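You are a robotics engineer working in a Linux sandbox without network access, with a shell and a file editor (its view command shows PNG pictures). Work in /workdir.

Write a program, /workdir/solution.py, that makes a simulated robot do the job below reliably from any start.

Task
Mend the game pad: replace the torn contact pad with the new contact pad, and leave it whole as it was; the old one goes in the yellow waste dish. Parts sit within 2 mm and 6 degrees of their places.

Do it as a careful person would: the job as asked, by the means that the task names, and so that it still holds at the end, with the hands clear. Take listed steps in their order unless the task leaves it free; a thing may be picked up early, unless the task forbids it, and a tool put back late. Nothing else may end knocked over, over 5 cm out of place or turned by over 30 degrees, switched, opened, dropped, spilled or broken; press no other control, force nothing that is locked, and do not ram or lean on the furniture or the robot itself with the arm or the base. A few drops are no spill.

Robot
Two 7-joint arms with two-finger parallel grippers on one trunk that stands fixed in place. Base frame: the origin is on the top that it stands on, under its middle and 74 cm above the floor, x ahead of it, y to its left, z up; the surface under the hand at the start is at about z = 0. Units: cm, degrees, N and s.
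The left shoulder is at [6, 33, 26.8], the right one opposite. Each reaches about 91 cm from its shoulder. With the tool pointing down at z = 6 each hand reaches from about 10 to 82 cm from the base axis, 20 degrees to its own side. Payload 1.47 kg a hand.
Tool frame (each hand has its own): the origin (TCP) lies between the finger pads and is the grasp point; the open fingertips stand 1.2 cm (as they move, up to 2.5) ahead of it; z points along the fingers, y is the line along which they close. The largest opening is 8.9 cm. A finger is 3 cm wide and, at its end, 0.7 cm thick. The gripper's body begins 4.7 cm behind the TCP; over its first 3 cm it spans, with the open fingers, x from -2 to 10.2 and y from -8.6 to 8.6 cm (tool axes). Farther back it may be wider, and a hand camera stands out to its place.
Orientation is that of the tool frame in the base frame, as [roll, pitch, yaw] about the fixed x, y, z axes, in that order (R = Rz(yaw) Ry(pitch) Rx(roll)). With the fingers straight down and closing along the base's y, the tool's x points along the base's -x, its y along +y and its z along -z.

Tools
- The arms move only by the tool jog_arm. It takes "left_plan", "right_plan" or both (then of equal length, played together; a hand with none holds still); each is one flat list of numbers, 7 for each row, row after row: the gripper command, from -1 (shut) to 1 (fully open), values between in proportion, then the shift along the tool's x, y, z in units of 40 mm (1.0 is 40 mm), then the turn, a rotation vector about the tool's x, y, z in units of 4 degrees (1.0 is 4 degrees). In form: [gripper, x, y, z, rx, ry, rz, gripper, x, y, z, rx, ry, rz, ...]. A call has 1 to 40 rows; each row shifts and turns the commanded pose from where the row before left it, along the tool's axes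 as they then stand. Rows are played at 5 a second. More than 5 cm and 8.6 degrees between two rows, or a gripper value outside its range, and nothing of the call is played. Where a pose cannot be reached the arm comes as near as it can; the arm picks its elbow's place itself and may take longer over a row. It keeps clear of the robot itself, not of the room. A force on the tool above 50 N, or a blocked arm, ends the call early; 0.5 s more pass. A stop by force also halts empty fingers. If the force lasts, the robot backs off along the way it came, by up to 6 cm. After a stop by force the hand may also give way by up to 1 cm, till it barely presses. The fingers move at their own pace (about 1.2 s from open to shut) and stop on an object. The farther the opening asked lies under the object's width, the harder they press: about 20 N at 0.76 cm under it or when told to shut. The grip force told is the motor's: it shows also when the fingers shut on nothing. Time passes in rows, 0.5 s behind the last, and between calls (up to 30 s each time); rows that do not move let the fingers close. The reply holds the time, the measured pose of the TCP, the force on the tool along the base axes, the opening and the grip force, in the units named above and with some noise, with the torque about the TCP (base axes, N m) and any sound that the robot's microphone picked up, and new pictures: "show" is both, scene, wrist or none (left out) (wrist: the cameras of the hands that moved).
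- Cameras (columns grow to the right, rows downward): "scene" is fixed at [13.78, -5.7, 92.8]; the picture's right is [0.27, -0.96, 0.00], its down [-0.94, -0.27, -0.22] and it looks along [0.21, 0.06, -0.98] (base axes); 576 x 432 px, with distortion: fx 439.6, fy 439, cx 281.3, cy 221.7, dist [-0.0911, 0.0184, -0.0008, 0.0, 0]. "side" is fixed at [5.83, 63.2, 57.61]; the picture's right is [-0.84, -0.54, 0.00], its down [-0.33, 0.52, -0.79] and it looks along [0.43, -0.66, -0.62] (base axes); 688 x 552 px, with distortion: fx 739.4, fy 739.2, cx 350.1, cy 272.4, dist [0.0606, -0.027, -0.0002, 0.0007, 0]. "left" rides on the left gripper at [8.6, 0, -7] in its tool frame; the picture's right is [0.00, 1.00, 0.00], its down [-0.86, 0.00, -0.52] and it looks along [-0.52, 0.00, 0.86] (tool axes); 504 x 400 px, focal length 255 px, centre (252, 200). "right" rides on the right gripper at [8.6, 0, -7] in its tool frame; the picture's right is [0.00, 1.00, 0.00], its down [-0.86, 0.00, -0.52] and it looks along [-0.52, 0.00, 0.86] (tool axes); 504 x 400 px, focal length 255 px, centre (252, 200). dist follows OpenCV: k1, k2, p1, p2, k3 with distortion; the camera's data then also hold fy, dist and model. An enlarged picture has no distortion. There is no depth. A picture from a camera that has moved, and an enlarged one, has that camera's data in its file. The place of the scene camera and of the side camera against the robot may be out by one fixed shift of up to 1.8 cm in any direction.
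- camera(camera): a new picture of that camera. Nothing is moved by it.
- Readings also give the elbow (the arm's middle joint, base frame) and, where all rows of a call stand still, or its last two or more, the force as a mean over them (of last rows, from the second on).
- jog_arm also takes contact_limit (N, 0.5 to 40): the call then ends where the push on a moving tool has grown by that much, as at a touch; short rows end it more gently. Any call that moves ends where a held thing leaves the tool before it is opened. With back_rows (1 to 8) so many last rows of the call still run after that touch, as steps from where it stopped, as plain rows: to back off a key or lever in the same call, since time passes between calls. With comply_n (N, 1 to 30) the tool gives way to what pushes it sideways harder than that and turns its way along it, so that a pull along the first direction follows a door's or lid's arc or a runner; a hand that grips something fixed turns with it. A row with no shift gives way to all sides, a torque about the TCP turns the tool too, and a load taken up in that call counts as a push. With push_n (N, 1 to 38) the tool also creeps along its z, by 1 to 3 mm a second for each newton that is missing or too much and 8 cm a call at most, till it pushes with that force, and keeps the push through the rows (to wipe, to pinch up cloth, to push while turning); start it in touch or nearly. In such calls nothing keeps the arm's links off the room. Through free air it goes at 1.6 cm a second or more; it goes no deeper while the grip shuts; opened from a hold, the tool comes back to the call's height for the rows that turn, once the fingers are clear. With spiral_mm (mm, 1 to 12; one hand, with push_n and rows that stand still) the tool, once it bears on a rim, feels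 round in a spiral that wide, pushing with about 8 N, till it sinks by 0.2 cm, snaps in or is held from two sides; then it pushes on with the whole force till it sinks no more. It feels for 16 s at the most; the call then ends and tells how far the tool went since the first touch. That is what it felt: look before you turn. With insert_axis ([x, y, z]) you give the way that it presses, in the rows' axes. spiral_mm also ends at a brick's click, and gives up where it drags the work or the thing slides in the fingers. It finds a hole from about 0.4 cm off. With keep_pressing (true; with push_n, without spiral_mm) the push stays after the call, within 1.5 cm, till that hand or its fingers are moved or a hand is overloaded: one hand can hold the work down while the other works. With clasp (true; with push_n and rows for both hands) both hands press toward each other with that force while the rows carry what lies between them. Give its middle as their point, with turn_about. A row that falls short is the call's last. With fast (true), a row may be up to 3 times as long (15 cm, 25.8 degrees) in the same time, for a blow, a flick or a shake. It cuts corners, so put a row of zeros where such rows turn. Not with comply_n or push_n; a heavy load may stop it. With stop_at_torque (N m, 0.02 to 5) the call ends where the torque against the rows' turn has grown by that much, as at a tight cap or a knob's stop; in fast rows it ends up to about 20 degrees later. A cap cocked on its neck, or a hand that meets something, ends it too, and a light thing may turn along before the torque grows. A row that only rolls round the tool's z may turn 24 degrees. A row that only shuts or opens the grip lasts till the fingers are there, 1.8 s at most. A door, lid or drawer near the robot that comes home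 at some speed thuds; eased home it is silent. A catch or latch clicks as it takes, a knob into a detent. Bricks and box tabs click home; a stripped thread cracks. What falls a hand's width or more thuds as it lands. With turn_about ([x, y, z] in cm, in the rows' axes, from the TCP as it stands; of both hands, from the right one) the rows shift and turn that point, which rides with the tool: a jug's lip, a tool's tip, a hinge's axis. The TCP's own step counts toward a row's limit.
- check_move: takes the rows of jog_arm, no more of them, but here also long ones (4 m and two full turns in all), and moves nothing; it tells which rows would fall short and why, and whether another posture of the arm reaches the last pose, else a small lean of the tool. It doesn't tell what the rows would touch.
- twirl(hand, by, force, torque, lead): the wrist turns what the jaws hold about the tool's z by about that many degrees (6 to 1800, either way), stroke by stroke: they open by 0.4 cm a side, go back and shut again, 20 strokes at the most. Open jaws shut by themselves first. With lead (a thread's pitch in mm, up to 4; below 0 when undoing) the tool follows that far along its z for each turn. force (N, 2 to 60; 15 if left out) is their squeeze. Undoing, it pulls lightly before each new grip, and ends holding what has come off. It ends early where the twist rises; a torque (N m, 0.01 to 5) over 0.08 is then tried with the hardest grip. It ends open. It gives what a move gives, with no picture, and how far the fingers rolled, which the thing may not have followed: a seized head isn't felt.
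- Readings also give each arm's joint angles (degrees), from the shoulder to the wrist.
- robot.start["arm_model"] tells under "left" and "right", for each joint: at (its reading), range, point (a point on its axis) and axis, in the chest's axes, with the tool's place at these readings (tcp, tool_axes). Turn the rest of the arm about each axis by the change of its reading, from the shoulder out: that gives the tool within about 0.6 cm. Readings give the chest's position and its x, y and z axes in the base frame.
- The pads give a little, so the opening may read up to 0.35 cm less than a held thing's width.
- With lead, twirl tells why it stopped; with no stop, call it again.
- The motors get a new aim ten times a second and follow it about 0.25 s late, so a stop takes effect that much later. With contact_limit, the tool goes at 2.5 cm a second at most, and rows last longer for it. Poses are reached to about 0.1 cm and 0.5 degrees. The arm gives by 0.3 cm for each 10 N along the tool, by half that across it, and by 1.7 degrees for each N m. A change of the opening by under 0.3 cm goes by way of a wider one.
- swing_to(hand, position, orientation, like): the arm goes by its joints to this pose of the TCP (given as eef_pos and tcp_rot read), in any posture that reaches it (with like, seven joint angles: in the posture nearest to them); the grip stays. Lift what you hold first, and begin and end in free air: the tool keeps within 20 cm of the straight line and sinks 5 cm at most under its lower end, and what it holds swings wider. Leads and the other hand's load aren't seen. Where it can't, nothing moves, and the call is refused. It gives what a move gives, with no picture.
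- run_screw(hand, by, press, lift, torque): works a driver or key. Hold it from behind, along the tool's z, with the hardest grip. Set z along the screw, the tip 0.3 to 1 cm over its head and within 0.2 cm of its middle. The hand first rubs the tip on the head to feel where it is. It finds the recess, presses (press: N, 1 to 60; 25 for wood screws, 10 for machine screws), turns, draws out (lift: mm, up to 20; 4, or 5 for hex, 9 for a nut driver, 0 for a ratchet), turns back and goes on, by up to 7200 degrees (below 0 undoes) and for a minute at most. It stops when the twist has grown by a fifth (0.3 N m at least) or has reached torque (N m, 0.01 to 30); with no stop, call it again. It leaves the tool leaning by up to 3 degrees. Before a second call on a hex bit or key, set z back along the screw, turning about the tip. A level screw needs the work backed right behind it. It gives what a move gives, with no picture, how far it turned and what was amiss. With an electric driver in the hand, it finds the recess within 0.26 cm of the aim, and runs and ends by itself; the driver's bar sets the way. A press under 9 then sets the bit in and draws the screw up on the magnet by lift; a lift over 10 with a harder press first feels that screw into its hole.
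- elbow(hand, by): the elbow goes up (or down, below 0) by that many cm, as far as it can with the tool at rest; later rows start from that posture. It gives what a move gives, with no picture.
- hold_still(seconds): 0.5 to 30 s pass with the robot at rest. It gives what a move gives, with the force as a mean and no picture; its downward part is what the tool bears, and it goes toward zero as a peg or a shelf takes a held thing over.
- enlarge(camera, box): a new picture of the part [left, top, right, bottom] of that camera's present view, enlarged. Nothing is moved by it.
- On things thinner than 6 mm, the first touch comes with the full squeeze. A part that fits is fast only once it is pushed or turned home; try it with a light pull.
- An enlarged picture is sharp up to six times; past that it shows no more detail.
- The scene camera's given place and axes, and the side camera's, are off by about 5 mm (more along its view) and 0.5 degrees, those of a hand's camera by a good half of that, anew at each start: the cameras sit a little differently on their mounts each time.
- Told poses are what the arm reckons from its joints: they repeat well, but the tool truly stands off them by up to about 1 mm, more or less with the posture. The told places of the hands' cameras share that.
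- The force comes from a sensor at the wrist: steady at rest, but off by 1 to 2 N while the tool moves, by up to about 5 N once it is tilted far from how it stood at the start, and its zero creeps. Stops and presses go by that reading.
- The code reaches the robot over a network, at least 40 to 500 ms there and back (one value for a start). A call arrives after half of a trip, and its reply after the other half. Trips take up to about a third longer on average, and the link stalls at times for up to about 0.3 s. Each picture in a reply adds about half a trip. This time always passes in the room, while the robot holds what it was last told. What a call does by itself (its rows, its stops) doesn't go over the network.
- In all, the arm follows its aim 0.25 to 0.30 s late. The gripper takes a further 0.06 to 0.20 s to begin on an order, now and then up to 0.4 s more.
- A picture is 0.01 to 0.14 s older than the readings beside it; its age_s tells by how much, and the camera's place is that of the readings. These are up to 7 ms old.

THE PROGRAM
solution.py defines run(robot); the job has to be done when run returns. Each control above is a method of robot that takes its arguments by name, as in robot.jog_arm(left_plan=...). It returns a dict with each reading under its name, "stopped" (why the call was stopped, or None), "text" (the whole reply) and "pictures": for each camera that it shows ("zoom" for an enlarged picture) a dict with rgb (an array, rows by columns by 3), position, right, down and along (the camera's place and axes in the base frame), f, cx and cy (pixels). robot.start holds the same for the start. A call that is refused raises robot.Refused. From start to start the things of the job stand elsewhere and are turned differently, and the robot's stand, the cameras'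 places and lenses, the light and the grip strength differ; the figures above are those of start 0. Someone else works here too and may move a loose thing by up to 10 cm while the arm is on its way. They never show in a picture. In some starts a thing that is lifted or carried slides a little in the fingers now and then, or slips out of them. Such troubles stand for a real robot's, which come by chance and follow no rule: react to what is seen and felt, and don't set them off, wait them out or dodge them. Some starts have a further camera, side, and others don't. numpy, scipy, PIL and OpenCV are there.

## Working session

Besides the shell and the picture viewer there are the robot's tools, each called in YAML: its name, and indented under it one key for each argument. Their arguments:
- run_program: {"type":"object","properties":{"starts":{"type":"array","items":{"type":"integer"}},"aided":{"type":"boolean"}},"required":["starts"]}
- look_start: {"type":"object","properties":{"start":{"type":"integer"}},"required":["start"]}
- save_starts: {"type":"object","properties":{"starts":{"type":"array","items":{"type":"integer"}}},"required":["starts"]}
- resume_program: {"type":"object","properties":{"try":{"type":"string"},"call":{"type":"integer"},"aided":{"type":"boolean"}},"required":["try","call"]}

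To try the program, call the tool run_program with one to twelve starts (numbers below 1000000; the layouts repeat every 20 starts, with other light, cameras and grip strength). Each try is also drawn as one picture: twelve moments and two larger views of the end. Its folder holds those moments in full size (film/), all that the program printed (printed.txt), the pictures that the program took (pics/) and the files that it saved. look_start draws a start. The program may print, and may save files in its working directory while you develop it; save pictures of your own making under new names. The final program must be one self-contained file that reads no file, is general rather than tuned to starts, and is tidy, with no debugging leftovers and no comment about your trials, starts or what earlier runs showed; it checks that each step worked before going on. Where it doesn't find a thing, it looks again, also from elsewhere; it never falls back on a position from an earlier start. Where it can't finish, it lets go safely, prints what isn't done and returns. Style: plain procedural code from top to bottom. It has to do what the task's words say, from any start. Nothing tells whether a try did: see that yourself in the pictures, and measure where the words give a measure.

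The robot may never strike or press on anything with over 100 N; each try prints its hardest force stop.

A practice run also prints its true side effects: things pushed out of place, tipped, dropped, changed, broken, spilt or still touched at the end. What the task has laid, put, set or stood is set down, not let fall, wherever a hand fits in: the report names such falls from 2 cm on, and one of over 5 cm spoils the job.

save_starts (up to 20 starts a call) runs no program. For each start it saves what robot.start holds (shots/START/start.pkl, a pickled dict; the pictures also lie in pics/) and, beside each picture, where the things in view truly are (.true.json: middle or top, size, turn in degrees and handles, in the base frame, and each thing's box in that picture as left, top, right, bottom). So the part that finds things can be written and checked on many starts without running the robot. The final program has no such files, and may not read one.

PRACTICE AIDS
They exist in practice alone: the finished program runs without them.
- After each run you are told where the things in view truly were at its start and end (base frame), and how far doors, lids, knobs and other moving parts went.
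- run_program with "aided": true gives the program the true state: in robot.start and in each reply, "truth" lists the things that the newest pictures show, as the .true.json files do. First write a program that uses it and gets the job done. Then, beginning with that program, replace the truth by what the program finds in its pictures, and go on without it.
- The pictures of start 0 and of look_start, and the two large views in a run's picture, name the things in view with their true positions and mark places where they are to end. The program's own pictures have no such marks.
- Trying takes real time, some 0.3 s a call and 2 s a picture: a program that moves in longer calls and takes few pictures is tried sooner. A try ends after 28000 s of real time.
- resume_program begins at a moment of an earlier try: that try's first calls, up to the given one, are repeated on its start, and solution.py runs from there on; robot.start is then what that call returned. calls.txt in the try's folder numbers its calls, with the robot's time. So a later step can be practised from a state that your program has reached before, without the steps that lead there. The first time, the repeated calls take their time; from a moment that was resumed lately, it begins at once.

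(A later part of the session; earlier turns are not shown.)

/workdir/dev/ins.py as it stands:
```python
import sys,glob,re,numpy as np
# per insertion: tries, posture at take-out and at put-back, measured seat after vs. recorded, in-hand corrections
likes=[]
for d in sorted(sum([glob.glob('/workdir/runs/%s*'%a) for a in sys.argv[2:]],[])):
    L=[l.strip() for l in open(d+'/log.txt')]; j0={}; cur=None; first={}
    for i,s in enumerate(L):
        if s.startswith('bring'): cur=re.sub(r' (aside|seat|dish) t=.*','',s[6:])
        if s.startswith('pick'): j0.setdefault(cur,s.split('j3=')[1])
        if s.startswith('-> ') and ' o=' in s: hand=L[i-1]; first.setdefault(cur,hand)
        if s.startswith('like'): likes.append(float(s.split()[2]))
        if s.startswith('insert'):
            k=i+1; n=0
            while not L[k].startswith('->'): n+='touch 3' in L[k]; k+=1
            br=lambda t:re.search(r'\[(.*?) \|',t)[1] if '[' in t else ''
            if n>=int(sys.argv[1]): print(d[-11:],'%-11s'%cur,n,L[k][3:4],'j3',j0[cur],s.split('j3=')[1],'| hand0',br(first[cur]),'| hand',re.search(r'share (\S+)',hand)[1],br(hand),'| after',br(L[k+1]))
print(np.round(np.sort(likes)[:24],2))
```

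```bash
cd /workdir && python dev/story.py 038 | grep -v "INJ \[v[0-9]* [-0-9. ]* z-\?0.[04] T0\] P(c[0-4] w... l-\?0 r-\?0 h0)\( ins\)\?$" | cut -c1-420; python dev/ins.py 3 038 | cut -c1-150
```

```text
038_start40 OK
   rear shell aside: P(c0 w5.0 l0 r0 h0) INJ [v017 5.6 11.2 z2.1 T14] P(c0 w5.0 l14 r1 h0) [v023 11.5 23.5 z0.4 T0]
   right key aside: P(c0 w2.4 l0 r0 h0) INJ [v039 3.3 -4.4 z3.0 T174] P(c43 w2.4 l-30 r-0 h144) !it is not between the fingers [v043 3.2 -4.4 z3.0 T174] P(c47 w2.4 l45 r1 h-129) !met something [v046 3.2 -4.4 z2.9 T173] P(c47 w2.4 l-30 r-1 h143) !it is not between the fingers [v050 3.0 -4.4 z1.2 T8] P(c0 w2.4 l8 r-1 h0) [v056 7.5 -6.6 z-0.0 T0]
   new pad seat: P(c0 w2.8 l0 r0 h0) INJ [v093 4.9 0.8 z1.3 T143] P(c40 w2.8 l0 r1 h143) [v099 2.1 31.7 z1.8 T88] P(c12 w2.8 l45 r-1 h-43) [v105 7.9 -13.2 z-0.0 T0] P(c0 w2.8 l0 r0 h0) ins
   frame seat: P(c0 w3.6 l0 r0 h0) INJ [v120 -0.0 -0.0 z3.1 T0] P(c0 w3.6 l0 r0 h0) ins
   cell seat: P(c0 w3.2 l0 r0 h0) INJ [v150 -0.1 -0.0 z3.6 T0] P(c0 w3.2 l0 r0 h0) ins
   rear shell seat: P(c0 w5.0 l0 r0 h0) INJ [v160 -0.0 0.0 z2.6 T0] P(c0 w5.0 l0 r0 h0) ins
038_start42 OK
   left motor aside: P(c0 w1.6 l0 r0 h0) INJ [v042 12.0 9.8 z0.1 T3] P(c0 w1.6 l-1 r-3 h0)
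   torn pad dish: [v064 -4.1 -17.0 z-0.0 T0] P(c0 w2.8 l0 r0 h0) INJ [v070 -4.1 -17.0 z-0.0 T0] [v073 0.0 4.3 z2.2 T1] P(c0 w2.8 l-0 r1 h0)
   right key seat: [v107 4.7 -20.1 z-0.0 T0] P(c0 w2.4 l0 r-0 h0) INJ [v112 12.8 -15.6 z0.1 T1] P(c2 w2.4 l-0 r-1 h0) ins
   cell seat: P(c0 w3.2 l0 r0 h0) !it slipped out of the fingers [v128 6.8 -0.1 z-0.0 T0] P(c4 w2.6 l0 r0 h0) P(c0 w3.2 l0 r0 h0) ins
   rear shell seat: P(c0 w5.0 l0 r-0 h0) INJ pop [v142 2.6 5.3 z2.1 T40] P(c3 w5.0 l6 r39 h0) [v148 11.7 23.5 z0.4 T0] P(c0 w5.0 l-0 r0 h0) ins !PRINT A part has come loose
   rear shell aside: P(c0 w5.0 l0 r0 h0) pop !PRINT A part has come loose
   cell aside: P(c0 w3.2 l0 r0 h0) pop !PRINT A part has come loose
038_start46 OK
   rear shell seat: P(c0 w5.0 l-0 r0 h0) INJ [v116 0.3 0.1 z2.8 T7] P(c0 w5.0 l-0 r7 h0) [v122 11.5 23.5 z0.4 T0] P(c0 w5.0 l0 r-0 h0) ins
038_start48 OK
   left key aside: P(c0 w2.4 l0 r0 h0) pop INJ [v027 8.2 5.2 z1.2 T90] P(c16 w2.4 l30 r-0 h-60) [v033 9.3 -16.8 z-0.0 T0]
   board aside: P(c0 w3.6 l0 r0 h0) INJ [v064 1.4 23.6 z1.2 T0] P(c0 w3.6 l0 r0 h0)
   left key seat: P(c0 w2.4 l0 r0 h0) INJ [v113 5.6 -7.9 z0.1 T1] P(c3 w2.4 l0 r-1 h0) ins
038_start49 OK
   right key aside: P(c0 w2.4 l0 r0 h0) INJ [v037 8.8 -5.1 z1.2 T91] P(c16 w2.4 l30 r-1 h-61) [v043 -14.1 -7.8 z-0.0 T0]
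   board aside: P(c0 w3.6 l0 r0 h0) INJ [v074 1.4 7.2 z2.6 T9] P(c2 w3.6 l8 r4 h0) [v080 1.5 23.4 z1.2 T0]
   new pad seat: P(c0 w2.8 l0 r0 h0) INJ [v095 -3.9 -14.4 z0.1 T0] P(c0 w2.8 l-0 r0 h0) ins
   board seat: P(c0 w3.6 l0 r0 h0) INJ [v105 1.4 8.7 z2.2 T24] P(c3 w3.6 l18 r16 h0) [v111 1.5 23.4 z1.2 T0] P(c0 w3.6 l0 r0 h0) ins
   right key seat: P(c0 w2.4 l-0 r-0 h0) [v138 7.4 -6.6 z-0.0 T0] P(c0 w2.4 l0 r0 h0) ins
   left key seat: P(c0 w2.4 l-0 r-0 h0) INJ [v148 2.2 3.8 z2.4 T2] P(c0 w2.4 l-1 r-2 h0) ins
038_start53 OK
   board aside: P(c0 w3.6 l0 r0 h0) INJ [v062 1.3 23.5 z1.2 T0] P(c0 w3.6 l0 r0 h0)
   right key seat: P(c0 w2.4 l0 r0 h0) INJ [v111 10.9 -7.2 z1.7 T180] P(c49 w2.4 l45 r-0 h-135) [v117 9.0 -12.4 z-0.0 T0] P(c0 w2.4 l0 r-0 h0) ins
   left key seat: P(c0 w2.4 l0 r0 h0) INJ [v127 9.9 5.0 z1.1 T91] P(c20 w2.4 l0 r2 h91) [v133 9.3 5.5 z1.2 T91] P(c12 w2.4 l45 r-0 h-46) !it is not between the fingers [v137 9.3 5.5 z1.1 T91] P(c16 w2.4 l-15 r-0 h76) [v143 10.3 6.9 z-0.0 T0] P(c0 w2.4 l-0 r-0 h0) ins
   rear shell seat: [v156 9.9 25.9 z0.4 T0] P(c0 w5.0 l0 r0 h0) INJ [v161 6.2 16.5 z0.7 T7] P(c1 w5.0 l0 r7 h0) [v167 11.6 23.2 z0.4 T0] P(c0 w5.0 l0 r0 h0) ins
038_start40 right key   3 T j3 38 17 | hand0 -0.00 0.01 0.00 | hand 0.92 0.00 0.01 0.00 | after 0.01 -0.02 0.00
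038_start40 cell        4 T j3 28 20 | hand0 -0.01 -0.00 -0.00 | hand 0.99 -0.01 -0.00 0.00 | after 0.04 -0.03 0.00
038_start42 left key    4 T j3 20 15 | hand0 -0.00 0.05 0.00 | hand 0.94 -0.00 0.05 0.00 | after 0.00 0.01 0.00
038_start49 board       7 T j3 -27 37 | hand0 -0.07 -0.00 0.00 | hand 0.90 -0.06 -0.00 -0.00 | after -0.10 -0.03 0.00
[-0.09  0.17  0.27  0.28  0.3   0.51  0.53  0.54  0.54  0.56  0.59  0.59
  0.59  0.59  0.59  0.6   0.61  0.61  0.62  0.62  0.63  0.64  0.64  0.64]
```

```bash
cd /workdir && ls && cat dev/build.sh && wc -l src/* && cat src/a_head.py src/b_models.py
```

```text
__pycache__
dev
pics
runs
shots
solution.py
src
start0
#!/bin/bash
cd /workdir; cat src/a_head.py src/b_models.py src/c_see.py src/d_move.py src/e_find.py src/f_work.py > /tmp/final.py
if [ "$1" = final ]; then cp /tmp/final.py solution.py; else cat /tmp/final.py dev/hook.py "$@" > solution.py; fi
python -m py_compile solution.py && wc -l /tmp/final.py
  159 src/a_head.py
  189 src/b_models.py
  277 src/c_see.py
  147 src/d_move.py
  214 src/e_find.py
  358 src/f_work.py
 1344 total
"""Mend the game pad: take it apart, swap the torn contact pad for the new one, and put it together again.

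The left arm does the work and its hand camera does the seeing. Every thing is described by a few
convex solids, whose edges are fitted to the pictures and which also tell where the fingers have room.
Lengths are in cm, angles in degrees, forces in N. Poses are 4 x 4 matrices in the base frame.
"""
import contextlib
import itertools
import re
from types import SimpleNamespace

import cv2
import numpy as np
from scipy import ndimage
from scipy.optimize import linprog
from scipy.spatial import ConvexHull
from scipy.spatial.transform import Rotation


# ---------------------------------------------------------------------------------------------- poses

def place(x=0.0, y=0.0, z=0.0, yaw=0.0):
    return nudge([x, y, z, 0, 0, yaw])


def nudge(step):
    """The pose given by a shift and a rotation vector."""
    pose = np.eye(4)
    pose[:3, :3] = Rotation.from_rotvec(step[3:6], degrees=True).as_matrix()
    pose[:3, 3] = step[:3]
    return pose


def pitched(by):
    return nudge([0, 0, 0, 0, by, 0])


def raised(pose, by):
    return place(z=by) @ pose


def difference(start, end):
    """The shift and rotation vector that lead from start to end, in the axes of start."""
    step = inverse(start) @ end
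    return np.r_[step[:3, 3], Rotation.from_matrix(step[:3, :3]).as_rotvec(degrees=True)]


def near(one, other, shift, turn):
    step = difference(one, other)
    return np.linalg.norm(step[:3]) < shift and np.linalg.norm(step[3:]) < turn


def inverse(pose):
    return np.linalg.inv(pose)


def moved(pose, points):
    return np.asarray(points, float) @ pose[:3, :3].T + pose[:3, 3]


def unit(vectors):
    return vectors / (np.linalg.norm(vectors, axis=-1, keepdims=True) + 1e-9)


def yaw_of(pose):
    return np.degrees(np.arctan2(-pose[0, 1], pose[1, 1]))


def tilt_of(pose):
    return np.degrees(np.arccos(np.clip(pose[2, 2], -1, 1)))


# --------------------------------------------------------------------------------------------- solids

def solid(points, colour):
    """The convex hull of the points, with its planes and with the two faces of each edge."""
    points = np.array(points, float)
    hull = ConvexHull(points)
    face = np.repeat(np.arange(len(hull.simplices)), 3)
    other = hull.neighbors.ravel()
    ends = hull.simplices[:, [[1, 2], [0, 2], [0, 1]]].reshape(-1, 2)
    normals = hull.equations[:, :3]
    real = (face < other) & (np.sum(normals[face] * normals[other], 1) < 0.9999)
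    corners = points[hull.vertices]
    centre = (corners.min(0) + corners.max(0)) / 2
    return SimpleNamespace(
        planes=np.unique(hull.equations.round(5), axis=0), corners=corners, centre=centre,
        radius=np.linalg.norm(corners - centre, axis=1).max(), edges=points[ends[real]],
        sides=np.stack([normals[face[real]], normals[other[real]]], 1), colour=np.array(colour, float))


def block(x, y, z, colour, corner=0.0, edge=0.0):
    """A box between the given limits; corner rounds it as seen from above, edge rounds its top and bottom."""
    low, high = np.sort([x, y, z]).T
    corner = max(corner, edge)
    core = (high - low) / 2 - [corner, corner, edge]
    arc = np.radians([0, 30, 60, 90])
    octant = [core + [(corner - edge + edge * np.cos(b)) * np.cos(a),
                      (corner - edge + edge * np.cos(b)) * np.sin(a), edge * np.sin(b)] for a in arc for b in arc]
    signs = np.array([[i, j, k] for i in (-1, 1) for j in (-1, 1) for k in (-1, 1)])
    return solid((signs[:, None] * octant).reshape(-1, 3) + (low + high) / 2, colour)


def post(x, y, rings, colour):
    """A round solid through rings of (radius, height)."""
    angles = np.radians(np.arange(0, 360, 22.5))
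    return solid([[x + r * np.cos(a), y + r * np.sin(a), z] for r, z in rings for a in angles], colour)


def wall(outline, thickness, z, colour):
    """Solids along the inside of a closed outline that runs counter-clockwise."""
    outer = np.array(outline, float)
    inner = inset(outer, thickness)
    return [solid([[*p, h] for p in (outer[i - 1], outer[i], inner[i - 1], inner[i]) for h in z], colour)
            for i in range(len(outer))]


def inset(outline, by):
    along = unit(np.roll(outline, -1, 0) - outline)
    normal = unit(along + np.roll(along, 1, 0)) @ [[0, 1], [-1, 0]]
    return outline + by * normal / np.sum(normal * (along @ [[0, 1], [-1, 0]]), 1, keepdims=True)


def corners_of(solids):
    return np.concatenate([piece.corners for piece in solids])


def cast(things, origin, rays):
    """Follows unit rays to the first of the (solids, pose) things: depth, its index, colour and normal."""
    depth, owner = np.full(len(rays), 1e6), np.full(len(rays), -1)
    colour, normal = np.zeros((len(rays), 3)), np.zeros((len(rays), 3))
    for index, (solids, pose) in enumerate(things):
        offset = pose[:3, 3] - origin
        size = max(piece.radius + np.linalg.norm(piece.centre) for piece in solids)
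        toward = np.flatnonzero(offset @ offset - (rays @ offset) ** 2 < size ** 2)
        start, ways = moved(inverse(pose), origin), rays[toward] @ pose[:3, :3]
        for piece in solids if len(toward) else ():
            offset = piece.centre - start
            close = offset @ offset - (ways @ offset) ** 2 < piece.radius ** 2
            if not close.any():
                continue
            slope = ways[close] @ piece.planes[:, :3].T + 1e-12
            reach = -(piece.planes[:, :3] @ start + piece.planes[:, 3]) / slope
            entries = np.where(slope < 0, reach, -np.inf)
            entry, which = entries.max(1), toward[close]
            hit = (entry > 0) & (entry < np.where(slope > 0, reach, np.inf).min(1)) & (entry < depth[which])
            which = which[hit]
            depth[which], owner[which], colour[which] = entry[hit], index, piece.colour
            normal[which] = piece.planes[entries[hit].argmax(1), :3] @ pose[:3, :3].T
    return depth, owner, colour, normal


def tops(things, points):
    """The height of the things under each point, and the index of the thing there."""
    above = np.array([30, 0, 2e4])
    rays = np.c_[points[:, :2], np.zeros(len(points))] - above
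    rays /= np.linalg.norm(rays, axis=1, keepdims=True)
    depth, owner, _, _ = cast(things, above, rays)
    return above[2] + depth * rays[:, 2], owner

# --------------------------------------------------------------------------------------------- shapes
# Each part has its origin on its underside, with x away from the robot and y along the game pad.

RED, BLACK, WHITE, CREAM = (187, 80, 65), (48, 47, 47), (200, 200, 195), (190, 187, 168)
GREEN, GREY, YELLOW, METAL = (112, 138, 118), (130, 132, 141), (185, 148, 40), (185, 185, 180)
BLUE, KHAKI, COPPER, FOIL = (60, 115, 175), (168, 152, 70), (175, 105, 50), (205, 205, 208)

HALF_RIM = np.array([(-2.5, 2.41), (-2.64, 2.8), (-3.0, 3.15), (-3.54, 3.43), (-4.4, 3.78), (-5.17, 4.2),
                     (-5.74, 4.76), (-6.09, 5.31), (-6.19, 5.8), (-6.09, 6.29), (-5.74, 6.88), (-5.1, 7.25),
                     (-4.3, 7.42), (-3.4, 7.5), (-2.0, 7.48), (-0.19, 7.36), (1.35, 7.2), (1.97, 7.03),
                     (2.35, 6.71), (2.5, 6.26)])
RIM = np.r_[HALF_RIM[::-1], HALF_RIM * [1, -1]]
SIGNS = (-1, 1)
RAILS = (1.2, -5.15)


def shell(levels):
    """The game pad's outline, set in by the given amounts at the given heights, as a body and two grips."""
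    rings = [np.c_[inset(RIM, by), np.full(len(RIM), z)] for by, z in levels]
    groups = ([*range(6), 19, 20, *range(34, 40)], range(4, 17), range(23, 36), [4, 16, 17, 18], [35, 23, 22, 21])
    return [solid(np.concatenate([ring[list(group)] for ring in rings]), RED) for group in groups]


def pad_shape(colour):
    dots = [post(x, y, [(0.24, 0.5), (0.24, 0.61)], BLACK) for x, y in ((0.8, 0), (-0.8, 0), (0, 0.8), (0, -0.8))]
    return dots + [block((-1.4, 1.4), (-1.4, 1.4), (0, 0.48), colour, 0.47),
                   block((-1.4, 1.4), (-1.4, 1.4), (0.1, 0.6), colour, 0.47, 0.12)]


def rear_shape():
    return shell([(0, 0), (0, 1.41), (0.08, 1.9), (0.28, 2.03), (0.78, 2.11)]) + [
        block((-1.05, 1.08), (-2.19, 2.19), (2.0, 2.115), (75, 75, 72))]


def cell_shape():
    return [block((-1.4, 1.4), (-1.29, 1.29), (0.01, 0.79), FOIL, edge=0.15)] + [
        block((1.32 * s, 1.6 * s), (-1.3, 1.3), (0, 0.8), YELLOW, edge=0.09) for s in SIGNS]


def key_shape():
    return [block((0.4, 1.17), (-1.2, 1.2), (0, 1.8), BLACK, edge=0.2),
            block((0.1, 0.55), (-0.71, 0.71), (0.5, 1.76), BLACK),
            block((-0.23, 0.12), (-0.71, 0.71), (0, 1.76), BLACK),
            block((-1.12, -0.2), (-0.71, 0.71), (1.37, 1.55), (80, 80, 84))]


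def motor_shape():
    return [block((-0.95, 1.0), (-0.79, 0.79), (0, 1.19), METAL, edge=0.25),
            block((-1.0, -0.8), (-0.8, 0.8), (0, 1.2), YELLOW, edge=0.08),
            block((0.41, 0.98), (-0.49, 0.49), (1.1, 1.37), BLACK),
            block((0.38, 2.68), (-0.5, 0.5), (1.35, 1.5), COPPER)]


def frame_shape():
    solids = [block((-1.8, 1.8), (-5.4, 5.4), (0.34, 0.5), CREAM)]
    for s in SIGNS:
        solids += [block((1.66 * s, 1.8 * s), (-0.5, 0.5), (0.4, 0.68), CREAM),
                   post(0, 1.5 * s, [(0.26, 0), (0.26, 0.505)], (60, 65, 55))]
        solids += [block((1.4 * t, 1.7 * t), (5.0 * s, 5.3 * s), (0, 0.4), CREAM) for t in SIGNS]
    return solids


def board_shape():
    return [block((-1.8, 1.8), (-5.5, 5.5), (0, 0.16), (55, 100, 58)),
            block((1.15, 1.8), (-0.46, 0.46), (0.1, 0.36), METAL),
            block((-1.26, -0.75), (-4.0, -2.78), (0.1, 0.34), WHITE),
            block((-0.83, 0.05), (2.78, 3.62), (0.1, 0.3), BLACK)]


def jig_shape():
    """The jig with the front shell and the arrow key rubber in it; its origin is on the table, under the cell."""
    solids = [block((-7.65, 4.28), (-9.74, 9.74), (0, 0.92), GREY)] + shell([(0.08, 2.0), (0, 2.2)])
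    solids += wall(RIM, 0.18, (2.2, 2.6), RED)
    solids += [block((-1.4, 1.4), (-5.8, -3.0), (2.2, 2.8), BLUE, 0.52),
               block((-2.0, 2.0), (-1.8, 1.8), (0.7, 2.0), BLACK)]
    for s in SIGNS:
        solids += [block((-3.73, -0.1), (7.5 * s, 8.88 * s), (0.7, 2.45), BLACK),
                   post(0, 1.5 * s, [(0.36, 2.2), (0.36, 2.9)], RED),
                   post(0, 1.5 * s, [(0.19, 2.9), (0.19, 3.7), (0.07, 4.1)], RED)]
        solids += [post(x, y * s, [(0.17, 2.2), (0.17, 2.75), (0.07, 3.1)], RED)
                   for x, y in ((2.05, 1.85), (-2.15, 6.9), (-5.7, 5.6))]
    return solids


def mat_shape():
    return [block((-14.93, 14.93), (-9.43, 9.43), (0, 0.4), GREY, 0.9)] + [
        block((x - 1, x + 1), (-y, y), (0.3, 1.2), GREY) for x, y in zip(RAILS, (4, 4.2))]


def dish_shape():
    turns = np.radians(np.add.outer([0, 90, 180, 270], [0, 30, 60, 90]).ravel())
    corners = np.repeat([(4.48, 3.48), (-4.48, 3.48), (-4.48, -3.48), (4.48, -3.48)], 4, 0)
    rim = corners + np.c_[np.cos(turns), np.sin(turns)]
    return wall(rim, 0.4, (0.35, 2.3), YELLOW) + [block((-5.2, 5.2), (-4.2, 4.2), (0, 0.4), YELLOW, 0.7)]


def tip(opening):
    """How far the fingertips stand ahead of the TCP."""
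    return np.sqrt(5.5 ** 2 - (0.8935 - opening / 2) ** 2) - 3.004


def finger_shape(opening):
    """What hides the view: both fingers and their links in the tool frame, with a margin."""
    end, inner = tip(opening) + 0.1, opening / 2
    solids = []
    for s in SIGNS:
        solids += [block((-1.65, 1.65), (s * (inner - 0.08), s * (inner + 0.8)), (end - 4.4, end), BLACK),
                   block((-0.9, 0.9), (s * inner, s * (inner + 1.5)), (end - 4.4, end - 0.85), BLACK),
                   solid([(x * 1.7, s * y, z) for x in SIGNS for y, z in (
                       (inner + 0.5, end - 3.6), (inner + 2.0, end - 3.6), (1.0, -4.7), (7.5, -4.7))], BLACK)]
    return solids + [block((-2, 3.7), (-8.6, 8.6), (-5.5, -4.7), WHITE)]


def hand_points(opening):
    """Points on the underside of the fingers, of the gripper's body and of the wrist, in the tool frame."""
    end, inner = tip(opening), opening / 2
    patches = [((-1.5, 1.5, 21), (inner + 0.06, inner + 0.7, 6), end),
               ((-0.8, 0.8, 7), (inner + 0.7, inner + 1.45, 4), end - 0.85),
               ((-1.5, 1.5, 5), (inner + 0.7, inner + 2.3, 3), end - 3.0),
               ((-2, 11, 8), (0, 8.6, 6), -4.7)] + [((-7, 7, 2), (0, 4, 3), -z) for z in range(9, 26, 2)]
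    return np.array([(x, s * y, z) for xs, ys, z in patches for x in np.linspace(*xs) for y in np.linspace(*ys)
                     for s in SIGNS])


def thing(solids, seat=(0, 0, 0), aside=(0, 0), repeats=1, snaps=False, grips=()):
    """The seat and the wished place aside are given in the jig's frame; repeats counts the yaws that look alike."""
    return SimpleNamespace(solids=solids, seat=place(*seat), aside=aside, repeats=repeats, snaps=snaps, grips=grips)


def grip_at(x, depths, heading, width, opening, slides, leans=(-30, 30, -15, 45)):
    """Where the fingertips go in the part's frame, how deep at best and at the least, how far they may be
    shifted along the part and how the hand may lean."""
    stances = [(slide, 0) for slide in slides] + [(0, lean) for lean in leans]
    return SimpleNamespace(x=x, depths=depths, heading=heading, width=width, opening=opening, stances=stances)


SHORT, MEDIUM, LONG = (0, -0.6, 0.6), (0, -0.6, 0.6, -1.2, 1.2), (0, -1.2, 1.2, -2.5, 2.5, -3.3, 3.3, -4.2, 4.2)
PAD_GRIPS = [grip_at(0, (0.25, 0.45), 90, 2.8, 3.15, MEDIUM)]
CELL_GRIPS = [grip_at(0, (0.25, 0.55), 90, 3.2, 4.0, MEDIUM), grip_at(0, (0.25, 0.55), 0, 2.6, 3.4, MEDIUM)]
KEY_GRIPS = [grip_at(0.8, (0.5, 1.1), 0, 2.4, 3.1, (1.1, 0.5, -0.1, -0.9)), grip_at(0, (0.8, 1.2), 90, 2.3, 3, MEDIUM)]
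MOTOR_GRIPS = [grip_at(0, (0.5, 0.8), 0, 1.6, 2.4, MEDIUM), grip_at(0.84, (0.5, 0.8), 90, 3.7, 4.4, MEDIUM)]
SHELL_GRIPS = [grip_at(0, (0.6, 1.05), 90, 5.0, 6.5, SHORT, ())]
FRAME_GRIPS = [grip_at(0, (0.09, 0.36), 90, 3.6, 4.3, LONG, ())]
BOARD_GRIPS = [grip_at(0, (-0.22, -0.06), 90, 3.6, 4.3, LONG, ()), grip_at(1.45, (0.13, 0.24), 90, 0.7, 1.3, SHORT, ()),
               grip_at(1.45, (0.13, 0.24), 0, 0.92, 1.5, SHORT, ())]
THINGS = {
    'table': thing([block((-30, 110), (-90, 90), (-1, 0), GREEN)]),
    'mat': thing(mat_shape()),
    'jig': thing(jig_shape()),
    'dish': thing(dish_shape(), repeats=2),
    'rear shell': thing(rear_shape(), (0, 0, 2.6), (11.5, 23.5), 1, True, SHELL_GRIPS),
    'cell': thing(cell_shape(), (0, 0, 3.6), (11, 0), 2, True, CELL_GRIPS),
    'left key': thing(key_shape(), (2.1, 3.8, 2.2), (7.5, 6.5), 1, True, KEY_GRIPS),
    'right key': thing(key_shape(), (2.1, -3.8, 2.2), (7.5, -6.5), 1, True, KEY_GRIPS),
    'left motor': thing(motor_shape(), (-4.1, 5.3, 2.2), (12, 10), 1, True, MOTOR_GRIPS),
    'right motor': thing(motor_shape(), (-4.1, -5.3, 2.2), (12, -10), 1, True, MOTOR_GRIPS),
    'frame': thing(frame_shape(), (0, 0, 3.06), (-13.5, 0), 2, True, FRAME_GRIPS),
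    'board': thing(board_shape(), (0, 0, 2.9), (0, 16), 1, False, BOARD_GRIPS),
    'torn pad': thing(pad_shape(KHAKI), (0, 4.4, 2.2), (0, -16), 4, False, PAD_GRIPS),
    'new pad': thing(pad_shape(WHITE), (0, 4.4, 2.2), (8, 10), 4, False, PAD_GRIPS),
}
COVERING = ['rear shell', 'cell', 'left key', 'right key', 'left motor', 'right motor', 'frame', 'board']
TWO_SIDED = ['cell', 'torn pad']

CELL = 0.5
GRID = np.stack(np.meshgrid(np.arange(0, 80, CELL), np.arange(-45, 55, CELL), indexing='ij'), -1)

state = SimpleNamespace()


class Trouble(Exception):
    """The job cannot be finished."""


class Mishap(Exception):
    """A step went wrong and can be tried again."""


def seat_of(name):
    return state.poses['jig'] @ THINGS[name].seat


def on_grid(values, points):
    return ndimage.map_coordinates(values, ((points[:, :2] - GRID[0, 0]) / CELL).T, order=0, mode='nearest')


def scene(*without):
    return [(THINGS[name].solids, pose) for name, pose in state.poses.items() if name not in without]
```

```bash
cd /workdir && cat src/c_see.py
```

```text
# --------------------------------------------------------------------------------------------- seeing

def camera_of(view):
    return view.camera @ state.lens


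def pixels(view, points):
    local = moved(inverse(camera_of(view)), points)
    return view.centre + view.f * local[:, :2] / np.maximum(local[:, 2:], 0.1)


def rays_through(view, spots):
    return unit(np.c_[(spots - view.centre) / view.f, np.ones(len(spots))] @ camera_of(view)[:3, :3].T)


def sample(image, spots):
    spots = np.asarray(spots, np.float32)
    return cv2.remap(image, spots[..., 0], spots[..., 1], cv2.INTER_LINEAR, borderMode=cv2.BORDER_REPLICATE)


def in_picture(view, spots, margin=4):
    return ((spots > margin) & (spots < np.array(view.image.shape[1::-1]) - margin)).all(-1)


def tone(colour):
    """Colours on a scale on which a change of the light is a shift."""
    return np.log(np.asarray(colour, np.float32) + 20)


def render(view, spots, things):
    """What the things would look like at these pixels; the fingers count as one more thing behind the last.
    Steep faces are shaded, except those of foil, which mirrors its surroundings."""
    depth, owner, colour, normal = cast(things + [(view.fingers, view.tool)], camera_of(view)[:3, 3],
                                        rays_through(view, spots))
    light = np.where((colour == FOIL).all(1), 1, 0.52 + 0.48 * normal[:, 2])
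    return depth, owner, tone(colour * light[:, None])


def outline(view, solids, pose, others):
    """Points on the edges that the view should show, their direction across and the change of tone across."""
    eye = camera_of(view)[:3, 3]
    edges = np.concatenate([piece.edges for piece in solids])
    sides = np.concatenate([piece.sides for piece in solids])
    facing = np.einsum('esk,ek->es', sides, moved(inverse(pose), eye) - edges[:, 0]) > 0
    sharp = np.sum(sides[:, 0] * sides[:, 1], 1) < 0.6
    edges = edges[(facing[:, 0] != facing[:, 1]) | (facing.all(1) & sharp)]
    flat = pixels(view, moved(pose, edges.reshape(-1, 3))).reshape(-1, 2, 2)
    length = np.minimum(np.linalg.norm(flat[:, 1] - flat[:, 0], axis=1), 2000)
    total = np.cumsum(length)
    stations = np.arange(1.0, total[-1], max(3.0, total[-1] / 900))
    which = np.searchsorted(total, stations)
    share = (total[which] - stations) / length[which]
    points = edges[which, 1] + share[:, None] * (edges[which, 0] - edges[which, 1])
    across = unit(flat[which, 1] - flat[which, 0]) @ [[0, 1], [-1, 0]]
    spots = pixels(view, moved(pose, points))
    inside = in_picture(view, spots)
    points, across, spots = points[inside], across[inside], spots[inside]
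    distance = np.linalg.norm(moved(pose, points) - eye, axis=1)
    things = [(solids, pose)] + others
    depth, owner, shade = render(view, np.r_[spots - across, spots + across], things)
    depth, owner, shade = depth.reshape(2, -1), owner.reshape(2, -1), shade.reshape(2, -1, 3)
    change = shade[1] - shade[0]
    shown = ((owner == 0) & (np.abs(depth - distance) < 0.3)).any(0) & (depth > distance - 0.3).all(0)
    shown &= (owner < len(things)).all(0) & (np.linalg.norm(change, axis=1) > 0.2)
    return points[shown], across[shown], change[shown]


def edge_evidence(view, solids, pose, others, reach):
    """For each outline point, how much the picture looks like that edge at 41 steps across it, and by how
    many of these steps it goes across when the thing or the camera is nudged."""
    points, across, change = outline(view, solids, pose, others)
    if len(points) < 3:
        return np.zeros((0, 41)), np.zeros((0, 12)), np.zeros(0)
    world = moved(pose, points)
    spots = pixels(view, world)
    camera = camera_of(view)
    scale = view.f / np.median(moved(inverse(camera), world)[:, 2])
    step = max(reach * scale / 20, 0.25)
    blur = max(0.9, 0.7 * step)
    image = cv2.GaussianBlur(view.image, (0, 0), blur)
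    line = spots[:, None] + across[:, None] * (np.arange(-20, 21) * step)[:, None]
    jump = sample(image, line + 1.6 * blur * across[:, None]) - sample(image, line - 1.6 * blur * across[:, None])
    along = np.maximum(np.einsum('nsk,nk->ns', jump, unit(change)), 0)
    along *= (along / (np.linalg.norm(jump, axis=2) + 1e-6)) ** 2
    slopes = []
    for axis in np.eye(6) * 0.01:
        slopes.append((pixels(view, moved(pose @ nudge(axis), points)),
                       pixels(view, moved(camera @ nudge(-axis) @ inverse(camera), world))))
    slopes = np.einsum('awnk,nk->nwa', np.array(slopes) - spots, across).reshape(-1, 12) / 0.01 / step
    return along, slopes, np.full(len(points), step / scale)


def best_step(evidence, slopes, spread, offset):
    """Searches the nudge that lays most outline points on edges, by narrowing random trials."""
    random = np.random.default_rng(0)
    rows = np.arange(len(evidence))
    free = np.flatnonzero(spread)
    worth = np.pad(evidence / (evidence + 0.25), ((0, 0), (1, 1)))
    mean, shape = np.zeros(len(free)), np.diag(np.minimum(spread[free], 9 / np.abs(slopes[:, free]).max(0)) ** 2)
    best = mean
    for blur in (2.0, 1.2, 0.8, 0.5, 0.5):
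        smooth = cv2.GaussianBlur(worth, (9, 1), blur)
        trials = np.r_[[best], random.multivariate_normal(mean, shape, 1200)]
        cells = np.clip(np.rint(trials @ slopes[:, free].T) + 21, 0, 42).astype(int)
        score = smooth[rows, cells].mean(1) - 0.006 * np.sum(((trials + offset[free]) / spread[free]) ** 2, 1)
        top = trials[np.argsort(-score)[:40]]
        best, mean = top[0], top.mean(0)
        shape = 1.3 * np.cov(top.T).reshape(len(free), -1) + 0.01 * shape
    step = np.zeros(12)
    step[free] = best
    return step


def polished(evidence, slopes, size, spread, offset, step, tolerance):
    """Refines a nudge by robust least squares on the nearest edges; also gives the share of points that fit."""
    left, middle, right = evidence[:, :-2], evidence[:, 1:-1], evidence[:, 2:]
    peak = (middle > left) & (middle >= right) & (middle > np.maximum(0.05, 0.2 * evidence.max(1, keepdims=True)))
    places = np.arange(-19, 20) + 0.5 * (right - left) / np.maximum(2 * middle - left - right, 1e-6)
    places = np.where(peak, places, 1e3)
    rows, free = np.arange(len(evidence)), np.flatnonzero(spread)
    width = np.maximum(tolerance / size, 3.0)
    for _ in range(8):
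        gaps = places - (slopes @ step)[:, None]
        nearest = np.abs(gaps).argmin(1)
        gap, strength = gaps[rows, nearest], middle[rows, nearest]
        weight = np.maximum(1 - (gap / width) ** 2, 0) ** 2 * strength / (strength + 0.15) * (size / 0.07) ** 2
        system = slopes[:, free].T * weight
        step[free] += np.linalg.solve(system @ slopes[:, free] + np.diag(spread[free] ** -2.0),
                                      system @ gap - (step + offset)[free] / spread[free] ** 2)
    return step, np.mean(np.abs(gap) < 0.7 * width)


def fit(views, solids, guess, others, spread, lens_spread=(0,) * 6):
    """Fits a thing to the views. The spreads tell how far off the guess (in its own axes) and the camera may be.
    Gives the pose and the share of its outline that the pictures confirm."""
    spread = np.array([*spread, *lens_spread], float)
    pose, lens, share = guess, state.lens, 0.0
    size = max(piece.radius + np.linalg.norm(piece.centre) for piece in solids)
    reach = min(2.5 * max(spread[:3].max(), np.radians(spread[3:6].max()) * size, spread[6:9].max()), 1.2)
    for reach in (reach, max(reach / 2, 0.2), max(reach / 4, 0.15), 0.15):
        found = [edge_evidence(view, solids, pose, others, reach) for view in views]
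        evidence, slopes, step_size = (np.concatenate(column) for column in zip(*found))
        if len(evidence) < 20:
            return pose, 0.0
        offset = np.r_[difference(guess, pose), difference(lens, state.lens)]
        step = best_step(evidence, slopes, spread, offset) if reach > 0.15 else np.zeros(12)
        step, share = polished(evidence, slopes, step_size, spread, offset, step, 0.05 + 0.008 * size)
        pose, state.lens = pose @ nudge(step[:6]), state.lens @ nudge(step[6:])
    return pose, share


def best_fit(views, solids, guesses, others, spread):
    pose, _ = max((fit(views, solids, guess, others, spread) for guess in guesses), key=lambda result: result[1])
    return fit(views, solids, pose, others, spread)


def pixel_grid(view, step):
    return np.mgrid[0:view.image.shape[0]:step, 0:view.image.shape[1]:step][::-1].transpose(1, 2, 0) + 0.5


def mismatch(image, expected):
    """From 0 where a colour is as expected to 1 where it is another; a mere shadow counts little."""
    change = image - expected
    light = change.mean(-1)
    hue = np.linalg.norm(change - light[..., None], axis=-1)
    return np.minimum((hue / (0.07 + 0.6 * np.std(expected, axis=-1))) ** 2 + (light / 0.8) ** 2, 1)


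def plausible(view, solids, pose, others):
    """Tells whether the thing in that pose would be mostly in sight and makes the colours there fit better."""
    grid = pixel_grid(view, 4)
    spots, image = grid.reshape(-1, 2), sample(view.image, grid).reshape(-1, 3)
    alone = render(view, spots, [(solids, pose)])[1] == 0
    _, owner, expected = render(view, spots, [(solids, pose)] + others)
    gain = mismatch(image, render(view, spots, others)[2]) - mismatch(image, expected)
    return (owner == 0).sum() > 0.45 * alone.sum() and gain[owner == 0].mean() > 0.08


def likeness(first, later, solids, pose, sinks):
    """How well a later view of a held thing matches the first one, if it has sunk by these amounts in the hand."""
    spots = pixel_grid(first, 2)
    inside = render(first, spots.reshape(-1, 2), [(solids, pose)])[1].reshape(spots.shape[:2]) == 0
    spots = spots[ndimage.binary_erosion(inside, iterations=2)][:, None]
    blur = max(1.0, 0.04 * first.f / np.linalg.norm(pose[:3, 3] - first.camera[:3, 3]))
    patterns = []
    for view in (first, later):
        slopes = np.concatenate(np.gradient(cv2.GaussianBlur(view.image, (0, 0), blur), axis=(0, 1)), -1)
        patterns.append(slopes / (np.linalg.norm(slopes, axis=-1, keepdims=True) + 0.06 / blur))
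    shifts = pixels(first, pose[:3, 3] + np.outer(sinks, first.tool[:3, 2])) - pixels(first, [pose[:3, 3]])
    before = sample(patterns[0], spots).ravel()
    after = sample(patterns[1], (spots + shifts - first.centre) * later.f / first.f + later.centre)
    return unit(after.transpose(1, 0, 2).reshape(len(sinks), -1)) @ unit(before)


def unexplained(view, solids, others):
    """At every second pixel, how far the picture differs from what the other things would show,
    and for each of the thing's colours, how much better that would explain it."""
    spots = pixel_grid(view, 2)
    image = sample(view.image, spots)
    depth, owner, expected = render(view, spots.reshape(-1, 2), others)
    points = camera_of(view)[:3, 3] + depth[:, None] * rays_through(view, spots.reshape(-1, 2))
    strange = (owner == 0) & (on_grid(ndimage.maximum_filter(state.strange, 3), points) > 0)
    seen = ((owner >= 0) & (owner < len(others)) & ~strange).reshape(spots.shape[:2])
    odd = seen * mismatch(image, expected.reshape(image.shape))
    return odd, {tuple(piece.colour): odd - 0.7 * seen * mismatch(image, tone(piece.colour)) for piece in solids}


def tumbles(views, solids, guess, others):
    """Poses of any attitude near the guess in which the thing covers most of its colours in the views."""
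    random = np.random.default_rng(0)
    corners = corners_of(solids)
    middle = place(*corners.mean(0))
    gains = [(np.max(list(unexplained(view, solids, others)[1].values()), axis=0) - 0.2)
             * ((view.camera[2, 3] - guess[2, 3]) / view.f) ** 2 for view in views]

    def cover(pose):
        total = -max(np.linalg.norm((pose @ middle - guess @ middle)[:3, 3]) - 1.8, 0)
        total -= 2 * max(-moved(pose, corners)[:, 2].min(), 0)
        for view, gain in zip(views, gains):
            mask = np.zeros(gain.shape, np.uint8)
            for piece in solids:
                spots = pixels(view, moved(pose, piece.corners)) - 0.5
                cv2.fillConvexPoly(mask, cv2.convexHull(np.int32(8 * spots)), 1, shift=4)
            total += cv2.mean(gain, mask)[0] * cv2.countNonZero(mask)
        return total

    attitudes = np.r_[Rotation.random(160, random).as_rotvec(degrees=True), random.normal(0, 25, (40, 3))]
    poses = [guess @ middle @ nudge([0, 0, 0, *attitude]) @ inverse(middle) for attitude in attitudes]
    for trials, shift, turn, kept in ((12, 0.4, 10, 60), (30, 0.2, 10, 25), (50, 0.1, 6, 10), (60, 0.05, 3, 10)):
        results = []
        for pose in poses:
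            best = (pose, cover(pose))
            for step in random.normal(size=(trials, 6)) * np.repeat([shift, turn], 3):
                trial = best[0] @ middle @ nudge(step) @ inverse(middle)
                best = max(best, (trial, cover(trial)), key=lambda result: result[1])
            results.append(best)
        poses = []
        for pose, _ in sorted(results, key=lambda result: -result[1]):
            if len(poses) < kept and not any(near(pose, other, 1, 15) for other in poses):
                poses.append(pose)
    return poses


def proposals(view, solids, others):
    """Where a view from straight above shows colours like the thing's, that the other things do not explain.
    Gives poses with a score, the best first."""
    spots = pixel_grid(view, 2)
    odd, gain = unexplained(view, solids, others)
    eye = camera_of(view)[:3, 3]
    top = corners_of(solids)[:, 2].max()
    scale = view.f / (eye[2] - top) / 2
    half = int(scale * (np.linalg.norm(corners_of(solids)[:, :2], axis=1).max() + 1))
    middle = pixels(view, [[eye[0], eye[1], 0]])[0]
    patch = np.mgrid[-half:half + 1, -half:half + 1][::-1].transpose(1, 2, 0) * 2 + middle
    rays = rays_through(view, patch.reshape(-1, 2))
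    found = []
    for yaw in range(0, 360, 10):
        _, owner, colour, _ = cast([(solids, place(eye[0], eye[1], 0, yaw))], eye, rays)
        body = (owner == 0).reshape(patch.shape[:2])
        ring = ndimage.binary_dilation(body, iterations=max(2, int(0.6 * scale))) & ~body
        score = -0.6 * cv2.filter2D(odd, -1, ring / ring.sum(), borderType=cv2.BORDER_CONSTANT)
        for shade, image_gain in gain.items():
            mask = (colour == shade).all(1).reshape(body.shape)
            score += cv2.filter2D(image_gain, -1, mask / body.sum(), borderType=cv2.BORDER_CONSTANT)
        for _ in range(3):
            row, column = np.unravel_index(score.argmax(), score.shape)
            found.append((score[row, column], rays_through(view, spots[None, row, column])[0], yaw))
            cv2.circle(score, (int(column), int(row)), half, -1, -1)
    poses = []
    for score, ray, yaw in sorted(found, key=lambda entry: -entry[0]):
        lifted = [(pieces, raised(pose, 0.8 * top)) for pieces, pose in others]
        x, y, z = eye + ray * cast(lifted, eye, ray[None])[0][0]
        pose = place(x, y, z - 0.8 * top, yaw)
        if not any(near(pose, other, 1.5, 25) for other, _ in poses):
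            poses.append((pose, score))
    return poses
```

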